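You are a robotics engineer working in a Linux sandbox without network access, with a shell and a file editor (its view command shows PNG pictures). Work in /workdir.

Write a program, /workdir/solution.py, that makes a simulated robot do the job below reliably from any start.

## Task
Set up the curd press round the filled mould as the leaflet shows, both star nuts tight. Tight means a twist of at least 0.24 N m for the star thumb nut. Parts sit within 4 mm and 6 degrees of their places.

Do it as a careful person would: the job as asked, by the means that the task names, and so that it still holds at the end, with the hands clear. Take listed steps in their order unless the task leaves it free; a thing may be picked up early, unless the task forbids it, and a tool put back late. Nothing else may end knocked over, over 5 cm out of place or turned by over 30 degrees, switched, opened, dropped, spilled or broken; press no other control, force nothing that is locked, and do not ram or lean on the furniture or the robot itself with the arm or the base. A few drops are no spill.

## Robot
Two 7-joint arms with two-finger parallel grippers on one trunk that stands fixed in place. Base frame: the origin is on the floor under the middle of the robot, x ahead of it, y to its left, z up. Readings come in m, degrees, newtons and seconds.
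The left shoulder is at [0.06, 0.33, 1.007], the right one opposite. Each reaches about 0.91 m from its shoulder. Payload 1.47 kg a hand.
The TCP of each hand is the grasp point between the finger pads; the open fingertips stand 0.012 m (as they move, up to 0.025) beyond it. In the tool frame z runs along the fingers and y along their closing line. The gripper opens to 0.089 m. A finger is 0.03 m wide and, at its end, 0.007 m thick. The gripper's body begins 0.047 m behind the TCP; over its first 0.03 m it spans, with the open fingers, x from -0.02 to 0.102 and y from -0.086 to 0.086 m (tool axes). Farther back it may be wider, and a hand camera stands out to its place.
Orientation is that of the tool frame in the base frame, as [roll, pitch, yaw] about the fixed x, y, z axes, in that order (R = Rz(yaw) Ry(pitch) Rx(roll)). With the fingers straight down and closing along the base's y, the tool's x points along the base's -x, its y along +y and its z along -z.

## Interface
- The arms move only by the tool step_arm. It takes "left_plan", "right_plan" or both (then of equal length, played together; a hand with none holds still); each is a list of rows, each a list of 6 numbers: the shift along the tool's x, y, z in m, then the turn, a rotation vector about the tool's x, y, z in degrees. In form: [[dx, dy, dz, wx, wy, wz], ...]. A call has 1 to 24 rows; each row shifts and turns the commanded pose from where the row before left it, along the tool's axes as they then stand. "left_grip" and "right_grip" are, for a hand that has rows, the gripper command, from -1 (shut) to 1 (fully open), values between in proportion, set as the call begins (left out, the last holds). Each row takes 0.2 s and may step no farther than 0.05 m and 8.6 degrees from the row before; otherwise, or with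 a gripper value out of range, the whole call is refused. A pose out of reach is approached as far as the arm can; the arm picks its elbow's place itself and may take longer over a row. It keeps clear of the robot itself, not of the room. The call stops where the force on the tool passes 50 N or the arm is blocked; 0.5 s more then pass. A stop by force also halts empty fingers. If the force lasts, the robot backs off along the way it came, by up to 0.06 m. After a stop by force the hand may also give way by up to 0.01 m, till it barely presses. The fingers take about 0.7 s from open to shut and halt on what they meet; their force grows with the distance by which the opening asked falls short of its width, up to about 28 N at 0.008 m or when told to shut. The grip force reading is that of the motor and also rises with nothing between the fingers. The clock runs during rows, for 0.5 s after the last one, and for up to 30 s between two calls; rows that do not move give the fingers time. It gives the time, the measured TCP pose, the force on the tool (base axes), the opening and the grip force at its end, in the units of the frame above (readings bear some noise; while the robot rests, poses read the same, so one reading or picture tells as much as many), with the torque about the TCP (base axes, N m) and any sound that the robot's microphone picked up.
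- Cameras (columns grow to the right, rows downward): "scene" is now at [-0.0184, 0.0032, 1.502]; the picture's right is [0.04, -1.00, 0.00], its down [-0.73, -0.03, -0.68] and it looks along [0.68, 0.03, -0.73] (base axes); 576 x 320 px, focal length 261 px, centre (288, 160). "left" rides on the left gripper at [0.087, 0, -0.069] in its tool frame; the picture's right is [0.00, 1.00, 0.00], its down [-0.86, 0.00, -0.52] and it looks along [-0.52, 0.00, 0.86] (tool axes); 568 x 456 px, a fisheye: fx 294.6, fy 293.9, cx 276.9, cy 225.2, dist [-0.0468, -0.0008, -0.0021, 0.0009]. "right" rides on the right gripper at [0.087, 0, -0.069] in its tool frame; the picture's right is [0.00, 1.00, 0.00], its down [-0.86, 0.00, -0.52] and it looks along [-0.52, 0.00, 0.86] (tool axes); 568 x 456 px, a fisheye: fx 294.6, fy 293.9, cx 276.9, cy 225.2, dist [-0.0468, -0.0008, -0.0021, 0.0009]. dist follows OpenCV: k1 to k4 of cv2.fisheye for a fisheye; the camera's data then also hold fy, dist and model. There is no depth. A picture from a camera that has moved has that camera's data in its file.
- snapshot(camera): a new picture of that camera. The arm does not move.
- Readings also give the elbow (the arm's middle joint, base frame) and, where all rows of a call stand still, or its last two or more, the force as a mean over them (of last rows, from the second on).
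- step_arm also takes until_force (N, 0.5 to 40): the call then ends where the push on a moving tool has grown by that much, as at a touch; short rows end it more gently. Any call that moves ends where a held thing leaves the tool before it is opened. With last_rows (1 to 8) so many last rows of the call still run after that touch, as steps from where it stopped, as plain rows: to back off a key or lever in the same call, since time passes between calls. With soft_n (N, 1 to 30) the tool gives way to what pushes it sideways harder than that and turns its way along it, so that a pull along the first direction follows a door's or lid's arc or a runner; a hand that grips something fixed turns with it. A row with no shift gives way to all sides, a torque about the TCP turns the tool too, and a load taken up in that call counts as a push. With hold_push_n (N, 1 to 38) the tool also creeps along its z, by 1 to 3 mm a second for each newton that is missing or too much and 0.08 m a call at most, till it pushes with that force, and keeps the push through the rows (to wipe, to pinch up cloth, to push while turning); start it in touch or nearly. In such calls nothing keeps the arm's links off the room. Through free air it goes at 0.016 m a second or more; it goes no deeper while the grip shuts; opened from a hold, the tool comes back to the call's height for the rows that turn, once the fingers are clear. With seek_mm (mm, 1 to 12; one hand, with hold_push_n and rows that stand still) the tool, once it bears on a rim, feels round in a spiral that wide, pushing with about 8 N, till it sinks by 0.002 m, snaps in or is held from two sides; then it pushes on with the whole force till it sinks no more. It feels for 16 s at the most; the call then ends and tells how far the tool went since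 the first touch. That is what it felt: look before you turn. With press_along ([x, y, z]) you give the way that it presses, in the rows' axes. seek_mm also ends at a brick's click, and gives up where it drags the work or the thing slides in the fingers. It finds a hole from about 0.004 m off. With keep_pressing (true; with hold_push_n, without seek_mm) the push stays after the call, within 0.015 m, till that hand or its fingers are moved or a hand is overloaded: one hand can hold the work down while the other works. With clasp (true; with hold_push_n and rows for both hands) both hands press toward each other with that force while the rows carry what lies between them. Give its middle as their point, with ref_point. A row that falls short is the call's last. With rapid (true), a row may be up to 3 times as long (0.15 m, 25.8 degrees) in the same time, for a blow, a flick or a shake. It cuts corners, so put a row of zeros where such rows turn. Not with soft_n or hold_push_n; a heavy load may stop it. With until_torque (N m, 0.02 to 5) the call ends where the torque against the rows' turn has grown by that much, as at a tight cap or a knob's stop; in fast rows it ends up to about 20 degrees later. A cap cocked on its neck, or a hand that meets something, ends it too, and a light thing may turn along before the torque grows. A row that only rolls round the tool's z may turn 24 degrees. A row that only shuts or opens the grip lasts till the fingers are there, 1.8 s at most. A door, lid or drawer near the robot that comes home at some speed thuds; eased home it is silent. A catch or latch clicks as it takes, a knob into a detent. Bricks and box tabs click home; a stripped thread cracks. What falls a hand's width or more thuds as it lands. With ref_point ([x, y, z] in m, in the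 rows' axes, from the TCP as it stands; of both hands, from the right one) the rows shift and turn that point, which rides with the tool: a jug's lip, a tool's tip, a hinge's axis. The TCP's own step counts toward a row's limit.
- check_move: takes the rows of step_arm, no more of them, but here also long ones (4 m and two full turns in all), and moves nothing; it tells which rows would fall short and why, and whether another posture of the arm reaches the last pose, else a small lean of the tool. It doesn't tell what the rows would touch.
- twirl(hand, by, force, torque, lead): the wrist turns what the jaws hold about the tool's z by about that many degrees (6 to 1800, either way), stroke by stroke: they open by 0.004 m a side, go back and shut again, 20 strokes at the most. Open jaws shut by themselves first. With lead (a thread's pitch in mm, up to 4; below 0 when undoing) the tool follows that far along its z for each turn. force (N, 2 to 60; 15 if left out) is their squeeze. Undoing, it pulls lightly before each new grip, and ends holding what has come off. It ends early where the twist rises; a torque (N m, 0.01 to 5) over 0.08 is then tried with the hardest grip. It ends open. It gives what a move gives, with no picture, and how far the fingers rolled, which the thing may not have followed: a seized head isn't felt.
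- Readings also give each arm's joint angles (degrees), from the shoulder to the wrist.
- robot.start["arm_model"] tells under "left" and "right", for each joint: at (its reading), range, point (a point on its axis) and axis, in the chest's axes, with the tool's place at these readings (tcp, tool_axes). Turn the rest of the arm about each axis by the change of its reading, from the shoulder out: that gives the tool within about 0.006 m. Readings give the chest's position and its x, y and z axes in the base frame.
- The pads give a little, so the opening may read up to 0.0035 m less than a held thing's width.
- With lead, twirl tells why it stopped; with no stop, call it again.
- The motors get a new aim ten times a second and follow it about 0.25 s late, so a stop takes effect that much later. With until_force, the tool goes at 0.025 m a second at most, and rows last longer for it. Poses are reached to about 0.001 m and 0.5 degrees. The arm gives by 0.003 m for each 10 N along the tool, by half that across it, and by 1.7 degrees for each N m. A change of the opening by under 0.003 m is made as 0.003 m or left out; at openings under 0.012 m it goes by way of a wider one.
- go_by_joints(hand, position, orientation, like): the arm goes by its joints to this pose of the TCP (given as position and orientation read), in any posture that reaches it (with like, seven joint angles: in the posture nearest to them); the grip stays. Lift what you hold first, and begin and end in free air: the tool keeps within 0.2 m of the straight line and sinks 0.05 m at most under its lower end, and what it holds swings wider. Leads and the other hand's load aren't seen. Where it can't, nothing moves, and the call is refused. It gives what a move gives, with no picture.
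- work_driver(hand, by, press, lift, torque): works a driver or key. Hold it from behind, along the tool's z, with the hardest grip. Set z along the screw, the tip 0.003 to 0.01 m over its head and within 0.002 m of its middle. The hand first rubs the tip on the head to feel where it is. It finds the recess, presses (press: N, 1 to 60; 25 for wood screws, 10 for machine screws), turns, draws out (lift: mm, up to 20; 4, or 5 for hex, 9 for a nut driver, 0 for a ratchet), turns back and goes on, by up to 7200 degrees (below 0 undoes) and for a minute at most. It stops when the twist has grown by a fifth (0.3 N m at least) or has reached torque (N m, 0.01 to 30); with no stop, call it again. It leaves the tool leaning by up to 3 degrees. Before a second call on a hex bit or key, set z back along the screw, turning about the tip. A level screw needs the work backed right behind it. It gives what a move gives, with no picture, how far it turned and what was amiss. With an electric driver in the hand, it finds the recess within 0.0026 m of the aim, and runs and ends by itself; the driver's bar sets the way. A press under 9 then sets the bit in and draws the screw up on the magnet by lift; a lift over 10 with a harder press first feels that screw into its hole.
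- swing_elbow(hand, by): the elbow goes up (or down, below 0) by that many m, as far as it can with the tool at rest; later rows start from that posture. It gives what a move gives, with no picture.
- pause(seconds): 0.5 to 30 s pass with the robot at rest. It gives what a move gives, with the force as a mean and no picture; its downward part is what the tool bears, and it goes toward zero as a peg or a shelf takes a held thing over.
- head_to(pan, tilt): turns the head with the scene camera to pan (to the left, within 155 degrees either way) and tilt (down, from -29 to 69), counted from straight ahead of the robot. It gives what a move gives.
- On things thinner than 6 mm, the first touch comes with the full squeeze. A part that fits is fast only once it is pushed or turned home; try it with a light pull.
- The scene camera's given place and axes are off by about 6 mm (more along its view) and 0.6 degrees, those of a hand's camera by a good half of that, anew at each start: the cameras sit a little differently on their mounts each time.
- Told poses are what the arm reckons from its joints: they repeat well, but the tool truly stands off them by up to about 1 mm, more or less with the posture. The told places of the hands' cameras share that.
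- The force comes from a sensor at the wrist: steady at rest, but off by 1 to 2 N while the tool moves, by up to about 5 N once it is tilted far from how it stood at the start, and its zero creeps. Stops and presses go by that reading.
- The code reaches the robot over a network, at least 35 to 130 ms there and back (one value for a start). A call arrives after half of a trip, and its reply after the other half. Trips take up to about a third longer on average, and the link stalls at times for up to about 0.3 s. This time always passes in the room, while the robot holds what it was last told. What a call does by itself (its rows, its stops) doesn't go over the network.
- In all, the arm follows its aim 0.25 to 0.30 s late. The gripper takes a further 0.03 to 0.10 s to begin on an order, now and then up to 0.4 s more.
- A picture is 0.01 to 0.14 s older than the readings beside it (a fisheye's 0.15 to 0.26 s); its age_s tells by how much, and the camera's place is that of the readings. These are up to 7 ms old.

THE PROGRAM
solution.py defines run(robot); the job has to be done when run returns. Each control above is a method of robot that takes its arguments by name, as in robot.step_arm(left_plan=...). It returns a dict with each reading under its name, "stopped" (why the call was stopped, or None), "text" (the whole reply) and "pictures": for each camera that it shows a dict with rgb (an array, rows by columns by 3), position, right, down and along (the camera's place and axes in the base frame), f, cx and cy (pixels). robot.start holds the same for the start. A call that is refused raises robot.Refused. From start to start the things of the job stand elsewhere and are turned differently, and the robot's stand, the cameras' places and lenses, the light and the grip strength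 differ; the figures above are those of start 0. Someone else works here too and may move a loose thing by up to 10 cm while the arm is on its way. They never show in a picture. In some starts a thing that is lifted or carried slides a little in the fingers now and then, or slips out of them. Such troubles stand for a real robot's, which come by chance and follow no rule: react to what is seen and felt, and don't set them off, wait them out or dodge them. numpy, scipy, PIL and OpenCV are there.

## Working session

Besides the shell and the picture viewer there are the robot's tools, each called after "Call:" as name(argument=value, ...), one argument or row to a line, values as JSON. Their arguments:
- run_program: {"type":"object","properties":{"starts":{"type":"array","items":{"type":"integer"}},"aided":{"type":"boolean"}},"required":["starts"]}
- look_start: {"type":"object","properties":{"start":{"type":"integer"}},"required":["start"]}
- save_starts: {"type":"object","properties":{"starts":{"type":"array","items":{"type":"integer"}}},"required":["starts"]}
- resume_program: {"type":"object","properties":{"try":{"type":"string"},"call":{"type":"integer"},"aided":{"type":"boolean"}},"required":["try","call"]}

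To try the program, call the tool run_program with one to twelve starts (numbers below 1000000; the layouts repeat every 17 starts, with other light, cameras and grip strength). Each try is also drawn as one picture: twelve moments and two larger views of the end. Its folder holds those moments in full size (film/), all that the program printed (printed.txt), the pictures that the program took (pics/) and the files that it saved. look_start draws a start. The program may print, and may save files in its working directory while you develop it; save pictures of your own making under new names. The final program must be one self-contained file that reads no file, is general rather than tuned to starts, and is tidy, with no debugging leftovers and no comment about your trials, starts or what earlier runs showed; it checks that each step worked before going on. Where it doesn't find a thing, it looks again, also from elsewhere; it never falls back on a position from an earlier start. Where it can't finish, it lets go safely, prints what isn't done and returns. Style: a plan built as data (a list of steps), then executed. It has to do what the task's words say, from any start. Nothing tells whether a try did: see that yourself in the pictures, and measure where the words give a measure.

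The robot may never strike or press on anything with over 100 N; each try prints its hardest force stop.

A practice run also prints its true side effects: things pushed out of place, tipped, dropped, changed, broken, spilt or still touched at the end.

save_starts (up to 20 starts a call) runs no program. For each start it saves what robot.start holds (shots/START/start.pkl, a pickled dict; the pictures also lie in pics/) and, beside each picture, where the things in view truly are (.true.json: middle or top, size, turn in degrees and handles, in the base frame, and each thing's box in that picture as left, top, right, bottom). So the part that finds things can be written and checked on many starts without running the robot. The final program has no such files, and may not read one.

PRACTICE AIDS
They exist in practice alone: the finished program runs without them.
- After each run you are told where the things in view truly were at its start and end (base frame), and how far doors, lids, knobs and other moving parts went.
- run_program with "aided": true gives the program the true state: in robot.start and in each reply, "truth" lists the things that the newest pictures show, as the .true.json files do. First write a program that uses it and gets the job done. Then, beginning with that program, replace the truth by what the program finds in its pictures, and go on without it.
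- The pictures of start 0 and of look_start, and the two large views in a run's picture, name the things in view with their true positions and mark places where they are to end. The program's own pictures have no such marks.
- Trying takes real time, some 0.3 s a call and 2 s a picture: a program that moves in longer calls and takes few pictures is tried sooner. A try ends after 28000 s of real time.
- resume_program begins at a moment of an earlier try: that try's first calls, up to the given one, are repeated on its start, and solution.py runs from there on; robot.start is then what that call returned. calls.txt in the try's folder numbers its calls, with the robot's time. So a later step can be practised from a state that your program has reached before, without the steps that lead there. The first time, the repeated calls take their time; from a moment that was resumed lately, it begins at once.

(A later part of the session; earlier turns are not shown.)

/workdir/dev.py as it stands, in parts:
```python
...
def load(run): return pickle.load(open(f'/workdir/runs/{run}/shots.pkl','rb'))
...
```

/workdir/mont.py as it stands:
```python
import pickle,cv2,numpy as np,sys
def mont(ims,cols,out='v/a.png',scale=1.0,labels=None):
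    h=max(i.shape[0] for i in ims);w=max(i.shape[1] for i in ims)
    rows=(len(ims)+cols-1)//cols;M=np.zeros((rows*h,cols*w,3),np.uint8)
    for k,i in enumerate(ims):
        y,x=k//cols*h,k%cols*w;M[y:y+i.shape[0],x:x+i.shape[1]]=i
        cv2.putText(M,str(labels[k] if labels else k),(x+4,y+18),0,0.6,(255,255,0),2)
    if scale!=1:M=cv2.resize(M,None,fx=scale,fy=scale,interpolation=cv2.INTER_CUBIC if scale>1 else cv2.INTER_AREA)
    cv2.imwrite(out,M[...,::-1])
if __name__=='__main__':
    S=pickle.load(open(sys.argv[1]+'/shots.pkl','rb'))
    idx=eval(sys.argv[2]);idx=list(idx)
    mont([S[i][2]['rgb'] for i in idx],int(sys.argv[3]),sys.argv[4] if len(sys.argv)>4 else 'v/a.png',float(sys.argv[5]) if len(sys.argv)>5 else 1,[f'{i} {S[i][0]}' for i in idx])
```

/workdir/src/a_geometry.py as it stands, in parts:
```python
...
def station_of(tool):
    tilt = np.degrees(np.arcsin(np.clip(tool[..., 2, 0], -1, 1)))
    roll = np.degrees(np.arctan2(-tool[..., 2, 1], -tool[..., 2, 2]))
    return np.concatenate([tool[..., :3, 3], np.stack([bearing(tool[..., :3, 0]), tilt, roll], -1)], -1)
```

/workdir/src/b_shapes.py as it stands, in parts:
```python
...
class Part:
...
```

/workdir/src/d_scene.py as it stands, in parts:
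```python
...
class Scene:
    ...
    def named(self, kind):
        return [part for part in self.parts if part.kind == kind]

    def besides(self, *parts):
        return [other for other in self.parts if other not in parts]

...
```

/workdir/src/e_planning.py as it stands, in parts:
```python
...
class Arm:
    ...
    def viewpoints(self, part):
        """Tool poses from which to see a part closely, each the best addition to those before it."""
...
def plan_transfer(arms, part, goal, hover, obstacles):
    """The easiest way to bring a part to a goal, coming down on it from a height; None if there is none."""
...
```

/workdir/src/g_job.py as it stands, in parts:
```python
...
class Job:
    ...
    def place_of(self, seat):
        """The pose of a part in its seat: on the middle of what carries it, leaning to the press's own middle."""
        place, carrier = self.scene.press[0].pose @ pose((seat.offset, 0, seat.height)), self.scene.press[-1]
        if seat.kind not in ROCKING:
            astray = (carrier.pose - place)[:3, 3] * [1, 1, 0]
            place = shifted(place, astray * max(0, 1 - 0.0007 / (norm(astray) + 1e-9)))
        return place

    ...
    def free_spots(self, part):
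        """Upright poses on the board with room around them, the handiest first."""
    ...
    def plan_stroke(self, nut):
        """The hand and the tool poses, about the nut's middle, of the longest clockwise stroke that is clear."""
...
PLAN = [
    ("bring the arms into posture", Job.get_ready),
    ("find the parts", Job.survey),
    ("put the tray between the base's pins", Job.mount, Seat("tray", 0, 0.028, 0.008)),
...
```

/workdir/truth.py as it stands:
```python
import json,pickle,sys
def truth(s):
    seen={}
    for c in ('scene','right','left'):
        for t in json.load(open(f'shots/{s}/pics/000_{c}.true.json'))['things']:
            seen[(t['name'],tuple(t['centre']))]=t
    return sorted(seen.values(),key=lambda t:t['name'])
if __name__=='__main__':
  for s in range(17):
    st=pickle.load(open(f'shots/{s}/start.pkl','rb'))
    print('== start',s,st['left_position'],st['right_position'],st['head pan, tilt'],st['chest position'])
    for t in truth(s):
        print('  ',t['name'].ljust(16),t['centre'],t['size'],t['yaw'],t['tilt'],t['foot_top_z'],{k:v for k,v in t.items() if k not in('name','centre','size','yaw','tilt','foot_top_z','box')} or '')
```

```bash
    ("put the draining stand in the tray", Job.mount, Seat("stand", 0, 0.032, 0.012)),
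    ("put the mould in the stand", Job.mount, Seat("mould", 0, 0.0395, 0.0145)),
    ("put the follower on the curd", Job.mount, Seat("follower", 0, 0.083, 0.0215)),
    ("put the block over the follower's knob", Job.mount, Seat("block", 0, 0.093, 0.024)),
    ("put the cross bar over the rods", Job.mount, Seat("bar", 0, 0.135, 0.051, 0.005)),
    ("put a collar on the first rod", Job.mount, Seat("collar", ROD_OFFSET, 0.153, 0.033, 0.01)),
    ("put a collar on the second rod", Job.mount, Seat("collar", -ROD_OFFSET, 0.153, 0.033, 0.01)),
    ("put a star nut on the first rod", Job.mount, Seat("nut", ROD_OFFSET, 0.174, 0.0114, 0.005)),
    ("put a star nut on the second rod", Job.mount, Seat("nut", -ROD_OFFSET, 0.174, 0.0114, 0.005)),
    ("run the first nut down", Job.run_down),
    ("tighten both nuts", Job.tighten),
    ("take the hands clear", Job.finish),
]


def run(robot):
    job = Job(robot)
    for index, (_, *step) in enumerate(PLAN):
        try:
            job.persist(*step)
        except job.errors as trouble:
            print(f"Giving up: {trouble}. Not done: {'; '.join(name for name, *_ in PLAN[index:-1])}.")
            with contextlib.suppress(*job.errors):
                job.recover()
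                job.finish()
            return
    print("The press is set up and both nuts are tight.")
E
sed -i 's/^import copy$/import contextlib\nimport copy/' src/a_geometry.py
cat > dbg.py <<'E'


# ---- development hooks (not part of the final file)
import pickle, time, traceback, sys, os
np.set_printoptions(precision=4, suppress=True, linewidth=200)
LOG, META, NOW = [], [], {'t': 0, 'n': 0, 'job': None, 'truth': None}
KIND={'press base':'base','whey tray':'tray','draining stand':'stand','cheese mould':'mould','follower disc':'follower','pressure block':'block','cross bar':'bar','brass collar':'collar','star thumb nut':'nut'}
def log(*a):
    with open('log.txt', 'a') as f: print(f"{NOW['n']:4d} {NOW['t']:6.1f}", *a, file=f)
class Spy:
    def __init__(s, r): s.r = r; s.start = r.start; s.Refused = r.Refused
    def __getattr__(s, k):
        def call(**kw):
            NOW['n'] += 1
            try: rep = getattr(s.r, k)(**kw)
            except s.r.Refused as e: log('REFUSED', k, e); raise
            NOW['t'] = rep.get('time', NOW['t'])
            if 'time' in rep: NOW['rep'] = {a: b for a, b in rep.items() if a != 'pictures'}
            if k == 'snapshot': NOW['truth'] = rep.get('truth'); NOW['pic'] = {a: b for a, b in rep['pictures'][kw['camera']].items() if a != 'rgb'}
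            h = 'left' if any(a.startswith('left') for a in kw) else 'right'
            if rep.get('stopped') or 'seek_mm' in kw or 'until_torque' in kw:
                log('   stop', h[0], np.array(rep[h + '_position']), 'F', rep[h + '_force'], 'T', rep[h + '_wrist_torque'], 'w', rep[h + '_opening'], (rep['stopped'] or '')[:170])
            if rep.get('sound') or 'sound' in rep.get('text', ''): log('   SOUND', [l for l in rep['text'].split('\n') if 'sound' in l])
            return rep
        return call
def descr(p):
    if p.pose is None: return p.kind
    s = f"{p.kind} {p.middle} t{p.tilt:.0f}@{bearing(p.pose[:3,2]):.0f}" + (f" y{bearing(p.pose[:3,0]):.1f}" if p.shape.period == 180 else '')
    T = [t for t in NOW['truth'] or [] if KIND.get(t['name']) == p.kind]
    if T:
        t = min(T, key=lambda t: norm(t['centre'] - p.middle)); s += f" [true-est {((t['centre'] - p.middle) * 1e3).round(1)} t{t['tilt']}" + (f" y{t['yaw']}]" if p.shape.period == 180 else ']')
    return s
def hook(cls, name, before=None, after=None):
    f = getattr(cls, name)
    def g(self, *a, **k):
        if before: before(self, *a, **k)
        r = f(self, *a, **k)
        if after: after(self, r, *a, **k)
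        return r
    setattr(cls, name, g)
def looked(h, v):
    META.append(dict(n=NOW['n'], side=h.side, pic=NOW['pic'], tool=h.tool, opening=h.opening, mount=h.mount, shade=h.board_shade, truth=NOW['truth'],
                     parts=[(p.kind, p.pose, p.seated) for p in h.scene.parts], held=h.grasp and h.scene.parts.index(h.grasp.part), caller=sys._getframe(2).f_code.co_name))
    pickle.dump(META, open('meta.pkl', 'wb'))
hook(Hand, 'look', after=looked)
hook(Job, 'survey', after=lambda j, r: [log(' found', descr(p)) for p in j.scene.parts])
hook(Job, 'resurvey', before=lambda j: log('RESURVEY'), after=lambda j, r: [log(' found', descr(p)) for p in j.scene.loose])
hook(Job, 'examine', after=lambda j, r, p: log(' examined', len(r), descr(p), f"like {likeness(p, r, j.scene.parts)[0]:.2f}"))
hook(Job, 'take', before=lambda j, t: log(' take', t.arm.side, station_of(t.take).round(3), '->', station_of(t.leave).round(3), 'fall', t.grasp.fall))
hook(Job, 'follow_held', before=lambda j, v: NOW.update(g=j.hand.grasp.tool),
     after=lambda j, r, v: log('  held', descr(j.hand.grasp.part), 'w', j.hand.opening, 'd', ((inverse(j.hand.grasp.tool) - inverse(NOW['g']))[:3, 3] * 1e3).round(1), turn_of(inverse(j.hand.grasp.tool) @ NOW['g']).round(1), f"m {match(j.hand.grasp.part, [v], j.scene.parts)[0]:.2f}"))
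hook(Scene, 'track_press', before=lambda s, *a: NOW.update(b=s.press[0].pose), after=lambda s, r, v, *a: log('  press', r, ((s.press[0].pose - NOW['b'])[:3, 3] * 1e3).round(1), f"m {match(s.press[0], v, s.parts)[0]:.2f}", descr(s.press[0])))
hook(Job, 'release', before=lambda j, h: log('  release', descr(j.hand.grasp.part), 'rel', (carry(inverse(j.scene.press[0].pose), j.hand.grasp.part.pose[:3, 3]) * 1e3).round(1)))
hook(Job, 'review', after=lambda j, r, p: log(' review', descr(p), 'rel', (carry(inverse(j.scene.press[0].pose), p.pose[:3, 3]) * 1e3).round(1)))
hook(Job, 'wind', after=lambda j, r, p, m: log(' wound', r, descr(p)))
hook(Job, 'plan_stroke', after=lambda j, r, p: log(' stroke', r[0].side, len(r[1]), station_of(r[1][0]).round(3)))
hook(Job, 'make_way', before=lambda j, *a: log('MAKE WAY'))
hook(Job, 'recover', before=lambda j: log('TROUBLE', sys.exc_info()[1]))
_persist = Job.persist
def persist(j, action, *a):
    i = [tuple(s[1:]) for s in PLAN].index((action, *a))
    if i < FIRST: return
    if i == FIRST and STATE:
        parts, mounts, active = pickle.load(open(STATE, 'rb'))[i]
        j.scene.parts[:] = [Part(*p) for p in parts]; j.hand = j.hands[active]
        for h, m in zip(j.hands, mounts): h.mount = m
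    if i > LAST and i != len(PLAN) - 1: return
    STATES[i] = ([(p.kind, p.pose, p.seated) for p in j.scene.parts], [h.mount for h in j.hands], j.hands.index(j.hand)); pickle.dump(STATES, open('states.pkl', 'wb'))
    log('==', i, PLAN[i][0]); _persist(j, action, *a)
Job.persist = persist
FIRST, LAST, STATE, STATES = 0, 99, None, {}
_run = run
def run(robot):
    try: _run(Spy(robot))
    except Exception: log(traceback.format_exc()); print(traceback.format_exc()[-600:])
    log('END cpu', round(time.process_time()))
E
cat > build.sh <<'E'
#!/bin/bash
# dev build: build.sh ["python line appended"]; final build: cat src/*.py > solution.py
cd /workdir; cat src/*.py dbg.py > solution.py; echo "$1" >> solution.py; python3 -c "exec(open('solution.py').read())" && echo built
E
chmod +x build.sh; ./build.sh
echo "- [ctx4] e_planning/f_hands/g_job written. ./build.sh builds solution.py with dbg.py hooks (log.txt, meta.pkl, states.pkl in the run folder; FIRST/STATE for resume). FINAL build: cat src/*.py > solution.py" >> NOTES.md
```

```text
built
```

```bash
cd /workdir && cat > q2.py <<'E'
from dev import *
import os
def scene_of(s):
    return [Part(k,p) for k,p in pickle.load(open(f'/workdir/cal/scene{s}.pkl','rb'))]
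class R: Refused=KeyError
def job_of(s):
    R.start=pickle.load(open(f'shots/{s}/start.pkl','rb'));j=Job(R);j.scene.parts+=scene_of(s);return j
if __name__=='__main__':
  for s in map(int,sys.argv[1:]):
    j=job_of(s);sc=j.scene;out=[];t0=time.time()
    for _,f,*a in PLAN:
        if not a: continue
        seat=a[0];k=seat.kind;goal=j.place_of(seat);p=min((p for p in sc.loose if p.kind==k),key=lambda p:p.tilt)
        nv=lambda:max(len(list(itertools.islice(h.viewpoints(p),5))) for h in j.hands)
        n0=nv();best=plan_transfer(j.hands,p,goal,seat.hover,sc.besides(p))
        a=best and best.arm
        p.pose=goal;p.seated=True;sc.parts.remove(p);sc.parts.append(p);n1=nv()
        out.append((f'{k[:3]} {a.side[0]} t{station_of(best.take)[4]:.0f}/{station_of(best.leave)[4]:.0f}' if best else k.upper()+' NONE')+(f' v{n0}{n1}' if n0+n1<10 else ''))
    for n in sc.named('nut'):
        h,st=j.plan_stroke(n);out.append(f'{h.side[0]} {len(st)-1} t{station_of(st[0])[4]:.0f}')
    print(s,'|'.join(out),round(time.time()-t0),len(list(j.free_spots(p))),flush=True)
E
export OMP_NUM_THREADS=1; (python3 q2.py 0 1 2 3 4 5 6 7 8 > o1.txt 2>&1 & python3 q2.py 9 10 11 12 13 14 15 16 > o2.txt 2>&1; wait); cat o1.txt o2.txt
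```

```text
0 tra r t20/20|sta l t20/20|mou l t40/40|fol r t20/20|blo r t20/20|bar r t40/40|col r t40/40|col r t20/20|nut r t40/40|nut r t20/20|l 12 t20|r 12 t20 19 53
1 tra r t20/20|sta l t40/40|mou l t30/30|fol r t10/10|blo r t20/20|bar r t15/15|col r t20/20|col r t30/30|nut r t20/20|nut r t30/30|r 24 t0|r 12 t40 9 55
2 tra r t20/20|sta l t23/20|mou l t10/10|fol r t10/10|blo r t10/10|bar r t15/15|col r t30/30|col r t70/70|nut r t40/40|nut r t35/40|r 12 t50|l 24 t0 9 53
3 tra l t10/10|sta l t20/20|mou l t20/20|fol r t20/20|blo r t20/20|bar r t25/25|col l t30/30|col r t20/20|nut r t40/40|nut r t20/20|l 12 t40|r 24 t0 11 51
4 tra l t0/0|sta l t0/0|mou l t10/10|fol r t20/20|blo r t20/20|bar r t25/25|col l t30/30|col r t20/20|nut r t40/40|nut r t20/20|l 12 t50|l 24 t0 9 59
5 tra r t20/20|sta l t31/30|mou l t20/20|fol r t20/20|blo r t20/20|bar r t20/20|col r t40/40|col l t20/20|nut r t40/40|nut r t20/20|r 6 t40|l 24 t0 9 53
6 tra l t0/0|sta l t10/10|mou l t10/10|fol r t10/10|blo r t20/20|bar r t15/15|col r t40/40|col r t20/20|nut r t40/40|nut r t6/10|l 12 t40|l 24 t0 8 54
7 tra r t20/20|sta l t10/10|mou l t20/20|fol r t10/10|blo r t10/10|bar r t15/15|col r t30/30|col r t-0/50|nut r t30/30|nut r t-27/20|l 12 t30|r 24 t0 9 47
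8 tra r t20/20|sta r t0/0|mou l t20/20|fol r t10/10|blo r t10/10|bar r t15/15|col r t20/20|col r t30/30|nut r t20/20|nut r t30/30|r 24 t0|r 12 t50 9 46
9 tra l t10/10|sta l t30/30|mou l t20/20|fol r t10/10|blo r t10/10|bar r t10/10|col r t20/20|col r t30/30|nut r t20/20|nut r t30/30|l 24 t0|r 12 t30 10 53
10 tra l t10/10|sta l t20/20|mou l t20/20|fol r t20/20|blo r t20/20|bar r t45/45|col l t20/20|col r t20/20|nut r t40/40|nut r t20/20|l 12 t20|r 12 t20 14 55
11 tra r t10/10|sta l t10/10|mou l t10/10|fol r t10/10|blo r t18/10|bar r t10/10|col r t20/20|col r t20/20|nut r t20/20|nut r t44/50|l 24 t0|r 24 t0 14 50
12 tra l t0/0|sta l t8/10|mou l t10/10|fol r t10/10|blo r t10/10|bar r t20/20|col r t50/50|col r t-5/50|nut r t20/20|nut r t20/20|l 24 t0|r 24 t0 14 50
13 tra l t10/10|sta l t0/0|mou l t10/10|fol r t10/10|blo r t10/10|bar r t20/20|col r t30/30|col r t20/20|nut r t20/20|nut r t20/20|l 24 t0|r 12 t30 10 53
14 tra l t0/0|sta l t10/10|mou l t10/10|fol r t10/10|blo r t10/10|bar r t10/10|col r t30/30|col r t20/20|nut r t30/30|nut r t20/20|l 12 t30|l 24 t0 10 50
15 tra l t0/0|sta l t10/10|mou l t10/10|fol r t10/10|blo r t10/10|bar r t35/35|col r t30/30|col r t20/20|nut r t30/30|nut r t20/20|l 24 t0|r 18 t10 13 50
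16 tra r t0/0|sta l t30/30|mou r t30/30|fol r t10/10|blo r t20/20|bar r t35/35|col r t30/30|col r t20/20|nut r t30/30|nut r t20/20|l 12 t30|r 18 t20 10 50
```

Call:
run_program(
  starts=[12,0,7,9],
  aided=true,
)

```text
start 12: the program ran to its end; ended at 655 s after 448 calls; force stops 0; side effects: none; picture: runs/018_start12/film.png
truly, at the start (base frame, m): press base middle [0.617, -0.061, 0.854], turned -97.0 degrees; whey tray middle [0.605, 0.225, 0.769], turned -90.0 degrees; draining stand middle [0.73, 0.384, 0.77], turned 176.0 degrees; cheese mould middle [0.717, 0.144, 0.793], turned 27.0 degrees; follower disc middle [0.72, -0.305, 0.778], turned -90.0 degrees; pressure block middle [0.734, -0.395, 0.782], turned 118.0 degrees; cross bar middle [0.665, -0.228, 0.782], turned 0.0 degrees; brass collar middle [0.563, -0.428, 0.759], turned 179.0 degrees; brass collar middle [0.564, -0.371, 0.768], turned -91.0 degrees; star thumb nut middle [0.63, -0.3, 0.77], turned -90.0 degrees; star thumb nut middle [0.591, -0.358, 0.77], turned -177.0 degrees
truly, at the end (base frame, m): press base middle [0.617, -0.061, 0.854], turned -97.0 degrees; whey tray middle [0.618, -0.062, 0.797], turned -96.0 degrees; draining stand middle [0.618, -0.062, 0.804], turned 94.0 degrees; cheese mould middle [0.619, -0.062, 0.833], turned 9.0 degrees; follower disc middle [0.617, -0.061, 0.861], turned -67.0 degrees; pressure block middle [0.734, -0.395, 0.782], turned 118.0 degrees; cross bar middle [0.665, -0.228, 0.782], turned 0.0 degrees; brass collar middle [0.563, -0.428, 0.759], turned 179.0 degrees; brass collar middle [0.564, -0.371, 0.768], turned -91.0 degrees; star thumb nut middle [0.63, -0.3, 0.77], turned -90.0 degrees; star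 thumb nut middle [0.591, -0.358, 0.77], turned -177.0 degrees
truly, parts that move: nutcracker lever turns from -95 (shut) to 0 (open) degrees: -95 at the start, -95 to -95 on the way, -95 at the end; cherry stoner plunger slides from 0 (shut) to 34 (open) mm: -0 at the start, -0 to -0 on the way, -0 at the end
Trying again: the left hand was stopped: the arm fell short.
Trying again: the left hand was stopped: the arm fell short.
Trying again: the left hand was stopped: the arm fell short.
Trying again: the left hand was stopped: the arm fell short.
Trying again: the left hand was stopped: the arm fell short.
Trying again: the right hand was stopped: the arm fell short.
Trying again: the right hand was stopped: the arm fell short.
Trying again: the right hand was stopped: the arm fell short.
Trying again: the right hand was stopped: the arm fell short.
Trying again: the right hand was stopped: the arm fell short.
Trying again: the right hand was stopped: the arm fell short.
Trying again: the right hand was stopped: the arm fell short.
Giving up: the right hand was stopped: the arm fell short. Not done: put the block over the follower's knob; put the cross bar over the rods; put a collar on the first rod; put a collar on the second rod; put a star nut on the first rod; put a star nut on the second rod; run the first nut down; tighten both nuts.

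start 0: the program ran to its end; ended at 623 s after 422 calls; force stops 0; side effects: none; picture: runs/018_start0/film.png
truly, at the start (base frame, m): press base middle [0.733, 0.0, 0.854], turned -90.0 degrees; whey tray middle [0.605, 0.225, 0.769], turned -90.0 degrees; draining stand middle [0.736, 0.331, 0.772], turned 121.0 degrees; cheese mould middle [0.75, 0.198, 0.793], turned -90.0 degrees; follower disc middle [0.72, -0.305, 0.778], turned -90.0 degrees; pressure block middle [0.758, -0.411, 0.782], turned -167.0 degrees; cross bar middle [0.665, -0.228, 0.782], turned 0.0 degrees; brass collar middle [0.593, -0.01, 0.768], turned 34.0 degrees; brass collar middle [0.554, -0.284, 0.768], turned -16.0 degrees; star thumb nut middle [0.606, -0.338, 0.77], turned 175.0 degrees; star thumb nut middle [0.696, -0.413, 0.77], turned -20.0 degrees
truly, at the end (base frame, m): press base middle [0.732, -0.001, 0.854], turned -90.0 degrees; whey tray middle [0.731, -0.003, 0.797], turned -90.0 degrees; draining stand middle [0.731, -0.002, 0.804], turned 84.0 degrees; cheese mould middle [0.732, -0.002, 0.833], turned -107.0 degrees; follower disc middle [0.731, -0.001, 0.861], turned -70.0 degrees; pressure block middle [0.758, -0.411, 0.782], turned -167.0 degrees; cross bar middle [0.665, -0.228, 0.782], turned 0.0 degrees; brass collar middle [0.593, -0.01, 0.768], turned 34.0 degrees; brass collar middle [0.554, -0.284, 0.768], turned -16.0 degrees; star thumb nut middle [0.606, -0.338, 0.77], turned 175.0 degrees; star thumb nut middle [0.696, -0.413, 0.77], turned -20.0 degrees; dairy board middle [0.7, -0.02, 0.761], turned -90.0 degrees; bean jug middle [1.12, -0.321, 0.792], turned -90.0 degrees; curd press leaflet middle [0.975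, -0.02, 0.883], turned -90.0 degrees
truly, parts that move: nutcracker lever turns from -95 (shut) to 0 (open) degrees: -95 at the start, -95 to -95 on the way, -95 at the end; cherry stoner plunger slides from 0 (shut) to 34 (open) mm: -0 at the start, -0 to -0 on the way, -0 at the end
Trying again: the mould slipped out of the fingers.
Trying again: the right hand was stopped: the arm fell short.
Trying again: the right hand was stopped: the arm fell short.
Trying again: the right hand was stopped: the arm fell short.
Trying again: the right hand was stopped: the arm fell short.
Trying again: the right hand was stopped: the arm fell short.
Trying again: the right hand was stopped: the arm fell short.
Trying again: the right hand was stopped: the arm fell short.
Giving up: the right hand was stopped: the arm fell short. Not done: put the block over the follower's knob; put the cross bar over the rods; put a collar on the first rod; put a collar on the second rod; put a star nut on the first rod; put a star nut on the second rod; run the first nut down; tighten both nuts.

start 7: the program ran to its end; ended at 942 s after 626 calls; force stops 0; side effects: none; picture: runs/018_start7/film.png
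truly, at the start (base frame, m): press base middle [0.693, -0.037, 0.854], turned -122.0 degrees; whey tray middle [0.605, 0.225, 0.769], turned -90.0 degrees; draining stand middle [0.803, 0.381, 0.771], turned 128.0 degrees; cheese mould middle [0.75, 0.198, 0.793], turned -90.0 degrees; follower disc middle [0.751, -0.312, 0.778], turned -16.0 degrees; pressure block middle [0.741, -0.407, 0.782], turned -170.0 degrees; cross bar middle [0.665, -0.228, 0.782], turned 0.0 degrees; brass collar middle [0.553, -0.318, 0.768], turned 17.0 degrees; brass collar middle [0.576, -0.426, 0.761], turned -6.0 degrees; star thumb nut middle [0.693, -0.424, 0.765], turned -20.0 degrees; star thumb nut middle [0.632, -0.34, 0.77], turned 28.0 degrees
truly, at the end (base frame, m): press base middle [0.693, -0.037, 0.854], turned -122.0 degrees; whey tray middle [0.694, -0.038, 0.797], turned -122.0 degrees; draining stand middle [0.695, -0.038, 0.804], turned 55.0 degrees; cheese mould middle [0.696, -0.038, 0.833], turned -112.0 degrees; follower disc middle [0.695, -0.037, 0.861], turned 12.0 degrees; pressure block middle [0.695, -0.036, 0.875], turned -142.0 degrees; cross bar middle [0.693, -0.037, 0.907], turned 58.0 degrees; brass collar middle [0.745, 0.048, 0.914], turned 4.0 degrees; brass collar middle [0.573, -0.427, 0.761], turned -2.0 degrees; star thumb nut middle [0.694, -0.425, 0.764], turned -22.0 degrees; star thumb nut middle [0.632, -0.34, 0.77], turned 28.0 degrees
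truly, parts that move: nutcracker lever turns from -95 (shut) to 0 (open) degrees: -95 at the start, -95 to -95 on the way, -95 at the end; cherry stoner plunger slides from 0 (shut) to 34 (open) mm: -0 at the start, -0 to -0 on the way, -0 at the end
Trying again: the stand would not go home.
Trying again: the right hand was stopped: the arm fell short.
Trying again: the right hand was stopped: the arm fell short.
Trying again: the right hand was stopped: the arm fell short.
Trying again: the right hand was stopped: the arm fell short.
Trying again: the right hand was stopped: the arm fell short.
Trying again: the collar can't be put in its place as it is held.
Trying again: the collar can't be put in its place as it is held.
Trying again: the collar can't be put in its place as it is held.
Trying again: the collar can't be put in its place as it is held.
Trying again: the collar can't be put in its place as it is held.
Trying again: the right hand was stopped: the arm fell short.
Trying again: the collar can't be put in its place as it is held.
Giving up: the collar can't be put in its place as it is held. Not done: put a collar on the first rod; put a collar on the second rod; put a star nut on the first rod; put a star nut on the second rod; run the first nut down; tighten both nuts.

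start 9: the program ran to its end; ended at 520 s after 344 calls; force stops 0; side effects: none; picture: runs/018_start9/film.png
truly, at the start (base frame, m): press base middle [0.67, -0.081, 0.854], turned -14.0 degrees; whey tray middle [0.575, 0.183, 0.769], turned -1.0 degrees; draining stand middle [0.728, 0.21, 0.772], turned 5.0 degrees; cheese mould middle [0.75, 0.098, 0.793], turned -90.0 degrees; follower disc middle [0.72, -0.405, 0.778], turned -90.0 degrees; pressure block middle [0.67, -0.554, 0.771], turned 172.0 degrees; cross bar middle [0.665, -0.328, 0.782], turned 0.0 degrees; brass collar middle [0.61, -0.247, 0.768], turned -105.0 degrees; brass collar middle [0.55, -0.392, 0.768], turned 2.0 degrees; star thumb nut middle [0.597, -0.456, 0.77], turned 117.0 degrees; star thumb nut middle [0.744, -0.481, 0.77], turned -152.0 degrees
truly, at the end (base frame, m): press base middle [0.67, -0.081, 0.854], turned -14.0 degrees; whey tray middle [0.671, -0.083, 0.797], turned -14.0 degrees; draining stand middle [0.672, -0.082, 0.804], turned -23.0 degrees; cheese mould middle [0.67, -0.081, 0.833], turned -102.0 degrees; follower disc middle [0.72, -0.405, 0.778], turned -90.0 degrees; pressure block middle [0.67, -0.554, 0.771], turned 172.0 degrees; cross bar middle [0.665, -0.328, 0.782], turned 0.0 degrees; brass collar middle [0.61, -0.247, 0.768], turned -105.0 degrees; brass collar middle [0.55, -0.392, 0.768], turned 2.0 degrees; star thumb nut middle [0.597, -0.456, 0.77], turned 117.0 degrees; star thumb nut middle [0.744, -0.481, 0.77], turned -152.0 degrees; dairy board middle [0.7, -0.12, 0.761], turned -90.0 degrees; curd press leaflet middle [0.975, -0.12, 0.883], turned -90.0 degrees; bean jug middle [1.12, -0.421,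 0.792], turned -90.0 degrees
truly, parts that move: cherry stoner plunger slides from 0 (shut) to 34 (open) mm: -0 at the start, -0 to -0 on the way, -0 at the end; nutcracker lever turns from -95 (shut) to 0 (open) degrees: -95 at the start, -95 to -95 on the way, -95 at the end
Trying again: the left hand was stopped: the arm fell short.
Trying again: the right hand was stopped: the arm fell short.
Trying again: the right hand was stopped: the arm fell short.
Trying again: the right hand was stopped: the arm fell short.
Trying again: the right hand was stopped: the arm fell short.
Trying again: the right hand was stopped: the arm fell short.
Trying again: the right hand was stopped: the arm fell short.
Trying again: the right hand was stopped: the arm fell short.
Giving up: the right hand was stopped: the arm fell short. Not done: put the follower on the curd; put the block over the follower's knob; put the cross bar over the rods; put a collar on the first rod; put a collar on the second rod; put a star nut on the first rod; put a star nut on the second rod; run the first nut down; tighten both nuts.
```

```bash
cd /workdir && cut -c1-190 runs/018_start9/log.txt | head -75
```

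```text
   0    0.0 == 0 bring the arms into posture
   4   12.1 == 1 find the parts
  31   41.4 == 2 put the tray between the base's pins
  46   66.5  examined 3 tray [0.5749 0.1831 0.769 ] t0@0 y-1.4 [true-est [ 0.1 -0.1  0. ] t0 y-1.0] like 0.74
  46   66.5  take left [ 0.576  0.241  0.793 -1.426 10.    -0.   ] -> [  0.684  -0.024   0.821 -14.134  10.     -0.   ] fall 0
  58   83.7   held tray [0.5751 0.1825 0.8124] t0@15 y-1.6 [true-est [-0.1 -0.5 -0.4] t2 y-1.0] w 0.0032 d [0.3 0.3 2. ] [-0.2 -0.6 -0.2] m 0.75
  62   90.8 TROUBLE the left hand was stopped: the arm fell short
  63   93.8    stop l [ 0.679  -0.0247  0.8293] F [0.1, 0.8, -1.2] T [-0.09, 0.03, 0.01] w 0.0029 stopped in row 11 (left hand): the force on the tool changed by as much as was asked; the co
  63   93.8   release tray [ 0.6659 -0.0817  0.8031] t0@-10 y-14.2 [true-est [-90.9 263.7   8.9] t2 y-1.0] rel [ 3.7  2.3 34.1]
  80  113.9  examined 3 tray [ 0.6669 -0.0806  0.797 ] t0@0 y-13.7 [true-est [-0.9 -0.4  4. ] t3 y-14.0] like 0.63
  80  113.9   press True [-0.  -0.1  0. ] m 0.52 base [ 0.67   -0.0804  0.854 ] t0@0 y166.2 [true-est [ 0.  -0.6  0. ] t0 y-14.0]
  80  113.9 == 3 put the draining stand in the tray
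  96  134.8  examined 3 stand [0.7281 0.2111 0.772 ] t0@0 [true-est [-0.1 -1.1  0. ] t0] like 0.64
  96  134.8  take left [  0.748   0.254   0.799 -30.008  30.     -0.   ] -> [  0.703  -0.05    0.831 -53.782  30.     -0.   ] fall 0
 110  158.2   held stand [0.7285 0.2128 0.814 ] t2@111 [true-est [-0.5 -1.8  3. ] t1] w 0.0072 d [-1.1 -0.9  1.6] [-0.9  1.2 -0.5] m 0.76
 115  165.6   held stand [ 0.6673 -0.0801  0.8324] t0@-149 [true-est [-0.3 -0.9  2.6] t2] w 0.0072 d [0.1 0.  0.3] [0.1 0.  0. ] m 0.73
 115  165.6   press True [ 0.3  0.3 -1.9] m 0.79 base [ 0.6703 -0.0801  0.8521] t0@0 y166.3 [true-est [-0.3 -0.9  1.9] t0 y-14.0]
 120  172.2    stop l [ 0.7036 -0.0503  0.8355] F [0.7, 1.4, -1.7] T [-0.21, 0.02, -0.09] w 0.0072 stopped in row 13 (left hand): the force on the tool changed by as much as was asked; the c
 120  172.2   release stand [ 0.6691 -0.0796  0.8057] t0@-129 [true-est [-2.1 -1.4 29.3] t2] rel [ 1.3 -0.3 35.6]
 131  187.7   press True [-0.5 -0.7  0. ] m 0.63 base [ 0.6697 -0.0808  0.8521] t0@0 y166.4 [true-est [ 0.3 -0.2  1.9] t0 y-14.0]
 131  187.7  review stand [ 0.6686 -0.0799  0.8021] t0@0 [true-est [-0.6 -1.1  5.9] t3] rel [ 1.3 -0.5 32. ]
 131  187.7 == 4 put the mould in the stand
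 144  201.6  examined 3 mould [0.7502 0.0983 0.7935] t0@0 [true-est [-0.2 -0.3 -0.5] t0] like 0.77
 144  201.6  take left [  0.752   0.097   0.818 -19.984  20.     -0.   ] -> [  0.671  -0.082   0.856 -33.583  20.     -0.   ] fall 0
 157  218.3   held mould [0.7499 0.0991 0.837 ] t1@-112 [true-est [ 0.1 -1.1  0. ] t1] w 0.084 d [-0.8 -0.9  1.5] [0.5 0.  0.2] m 0.82
 161  223.5   held mould [ 0.6679 -0.0808  0.8609] t1@-172 [true-est [ 0.1 -1.2 -0.9] t1] w 0.0832 d [-0.5 -0.2  0.6] [0.1 0.6 0. ] m 0.80
 161  223.5   press True [-0.1 -0.3  0.1] m 0.67 base [ 0.6696 -0.0811  0.8521] t0@0 y166.6 [true-est [0.4 0.1 1.9] t0 y-14.0]
 164  228.2    stop l [ 0.6713 -0.0836  0.8678] F [0.4, 1.1, -2.0] T [-0.15, -0.01, -0.03] w 0.0832 stopped in row 12 (left hand): the force on the tool changed by as much as was asked; the 
 165  229.4    stop l [ 0.6711 -0.0835  0.8677] F [0.1, 1.1, -1.9] T [-0.14, 0.06, -0.03] w 0.0832 stopped in row 3 (left hand): the force on the tool changed by as much as was asked; the co
 166  246.6    stop l [ 0.6725 -0.0879  0.8658] F [1.1, 5.1, 0.3] T [-0.12, 0.12, 0.0] w 0.0832 
 169  249.0   held mould [ 0.6692 -0.0886  0.8581] t1@-75 [true-est [-1.2 -1.4 -0.1] t3] w 0.0832 d [-0.6 -0.8  1.1] [ 0.9 -0.8  0.3] m 0.76
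 169  249.0   press True [-0.6 -0.3  0.2] m 0.62 base [ 0.669  -0.0814  0.8524] t0@0 y166.6 [true-est [1.  0.4 1.6] t0 y-14.0]
 175  253.7   held mould [ 0.668  -0.081   0.8604] t1@18 [true-est [-1.  -1.   0.6] t3] w 0.0832 d [-0.4  0.6  0.4] [-0.5 -0.4 -0.2] m 0.77
 175  253.7   press True [-0.  -0.1  0.1] m 0.67 base [ 0.669  -0.0816  0.8525] t0@0 y166.7 [true-est [1.  0.6 1.5] t0 y-14.0]
 178  258.4    stop l [ 0.6711 -0.0831  0.8663] F [0.6, 1.2, -2.9] T [-0.2, 0.04, -0.05] w 0.0832 stopped in row 12 (left hand): the force on the tool changed by as much as was asked; the co
 179  259.6    stop l [ 0.671  -0.083   0.8661] F [0.4, 1.4, -2.5] T [-0.22, 0.03, -0.06] w 0.0832 stopped in row 3 (left hand): the force on the tool changed by as much as was asked; the co
 180  276.8    stop l [ 0.6778 -0.0863  0.8625] F [0.0, 3.3, -2.0] T [-0.1, -0.08, -0.04] w 0.0832 
 180  276.8   release mould [ 0.6762 -0.0845  0.8335] t1@-169 [true-est [-9.2  2.5 27.5] t3] rel [-8.3  0.9 41.6]
 191  288.6   press True [1.  0.6 0. ] m 0.62 base [ 0.67   -0.0809  0.8525] t0@0 y166.5 [true-est [ 0.  -0.1  1.5] t0 y-14.0]
 191  288.6  review mould [ 0.6748 -0.084   0.8315] t0@0 [true-est [-0.8 -1.   1.5] t0] rel [-5.4  1.9 39.5]
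 205  304.9  examined 3 mould [ 0.675  -0.0838  0.8315] t0@0 [true-est [-1.  -1.2  1.5] t0] like 0.74
 205  304.9   press True [1.1 0.5 0. ] m 0.61 base [ 0.671  -0.0804  0.8525] t0@0 y166.1 [true-est [-1.  -0.6  1.5] t0 y-14.0]
 205  304.9  take right [ 0.676 -0.083  0.855 26.246 10.    -0.   ] -> [ 0.671 -0.08   0.855 26.491 10.    -0.   ] fall 0
 217  329.7   held mould [ 0.674  -0.0849  0.8785] t0@-122 [true-est [ 0.  -0.1 -0.5] t0] w 0.0848 d [ 1.4 -0.1 -2. ] [0.2 0.4 0. ] m 0.79
 220  331.8   held mould [ 0.6709 -0.0797  0.8635] t0@174 [true-est [ 0.1  0.7 -0.5] t0] w 0.0848 d [-0.1  0.1 -0.3] [-0.1 -0.1 -0. ] m 0.78
 220  331.8   press True [-0.  -1.2 -0.5] m 0.50 base [ 0.671  -0.0816  0.8519] t0@0 y166.1 [true-est [-1.   0.6  2.1] t0 y-14.0]
 225  338.4    stop r [ 0.6704 -0.0814  0.855 ] F [-0.3, 0.2, -1.9] T [-0.04, -0.01, -0.01] w 0.0848 stopped in row 14 (right hand): the force on the tool changed by as much as was asked; th
 225  338.4   release mould [ 0.6698 -0.0818  0.8343] t0@174 [true-est [ 1.2  2.8 28.7] t0] rel [ 1.1  0.5 42.9]
 236  352.9   press True [0.1 0.  0. ] m 0.53 base [ 0.6711 -0.0815  0.8519] t0@0 y166.3 [true-est [-1.1  0.5  2.1] t0 y-14.0]
 236  352.9  review mould [ 0.6703 -0.081   0.8309] t0@0 [true-est [-0.3 -0.   2.1] t0] rel [ 0.8 -0.4 39.5]
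 236  352.9 == 5 put the follower on the curd
 251  370.8  examined 3 follower [ 0.7201 -0.4053  0.778 ] t0@0 [true-est [-0.1  0.3  0. ] t0] like 0.77
 251  370.8  take right [ 0.719 -0.405  0.801 -9.983 10.    -0.   ] -> [ 0.67  -0.082  0.882 16.3   10.    -0.   ] fall 0
 253  378.8 TROUBLE the right hand was stopped: the arm fell short
 266  392.3  examined 3 follower [ 0.7202 -0.405   0.778 ] t0@0 [true-est [-0.2 -0.   0. ] t0] like 0.75
 266  392.3  take right [ 0.72  -0.405  0.801 -9.981 10.    -0.   ] -> [ 0.67  -0.082  0.882 16.3   10.    -0.   ] fall 0
 268  399.8 TROUBLE the right hand was stopped: the arm fell short
 281  415.0  examined 3 follower [ 0.7202 -0.405   0.778 ] t0@0 [true-est [-0.2  0.   0. ] t0] like 0.79
 281  415.0  take right [  0.72   -0.405   0.801 -10.     10.     -0.   ] -> [ 0.67  -0.082  0.882 16.3   10.    -0.   ] fall 0
 283  422.4 TROUBLE the right hand was stopped: the arm fell short
 296  438.4  examined 3 follower [ 0.7201 -0.405   0.778 ] t0@0 [true-est [-0.1  0.   0. ] t0] like 0.78
 296  438.4  take right [  0.719  -0.405   0.801 -10.     10.     -0.   ] -> [ 0.67  -0.082  0.882 16.3   10.    -0.   ] fall 0
 298  446.9 TROUBLE the right hand was stopped: the arm fell short
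 311  462.9  examined 3 follower [ 0.7202 -0.405   0.778 ] t0@0 [true-est [-0.2  0.   0. ] t0] like 0.77
 311  462.9  take right [ 0.72  -0.405  0.801 -9.996 10.    -0.   ] -> [ 0.67  -0.082  0.882 16.3   10.    -0.   ] fall 0
 313  470.6 TROUBLE the right hand was stopped: the arm fell short
 326  487.4  examined 3 follower [ 0.7202 -0.4052  0.778 ] t0@0 [true-est [-0.2  0.2  0. ] t0] like 0.78
 326  487.4  take right [ 0.72  -0.405  0.801 -9.998 10.    -0.   ] -> [ 0.67  -0.082  0.882 16.3   10.    -0.   ] fall 0
 328  495.3 TROUBLE the right hand was stopped: the arm fell short
 341  510.8  examined 3 follower [ 0.7199 -0.4052  0.778 ] t0@0 [true-est [0.1 0.2 0. ] t0] like 0.77
 341  510.8  take right [ 0.719 -0.405  0.801 -9.999 10.    -0.   ] -> [ 0.67  -0.082  0.882 16.3   10.    -0.   ] fall 0
 343  518.6 TROUBLE the right hand was stopped: the arm fell short
 343  518.6 TROUBLE the right hand was stopped: the arm fell short
 344  520.1 END cpu 46
```

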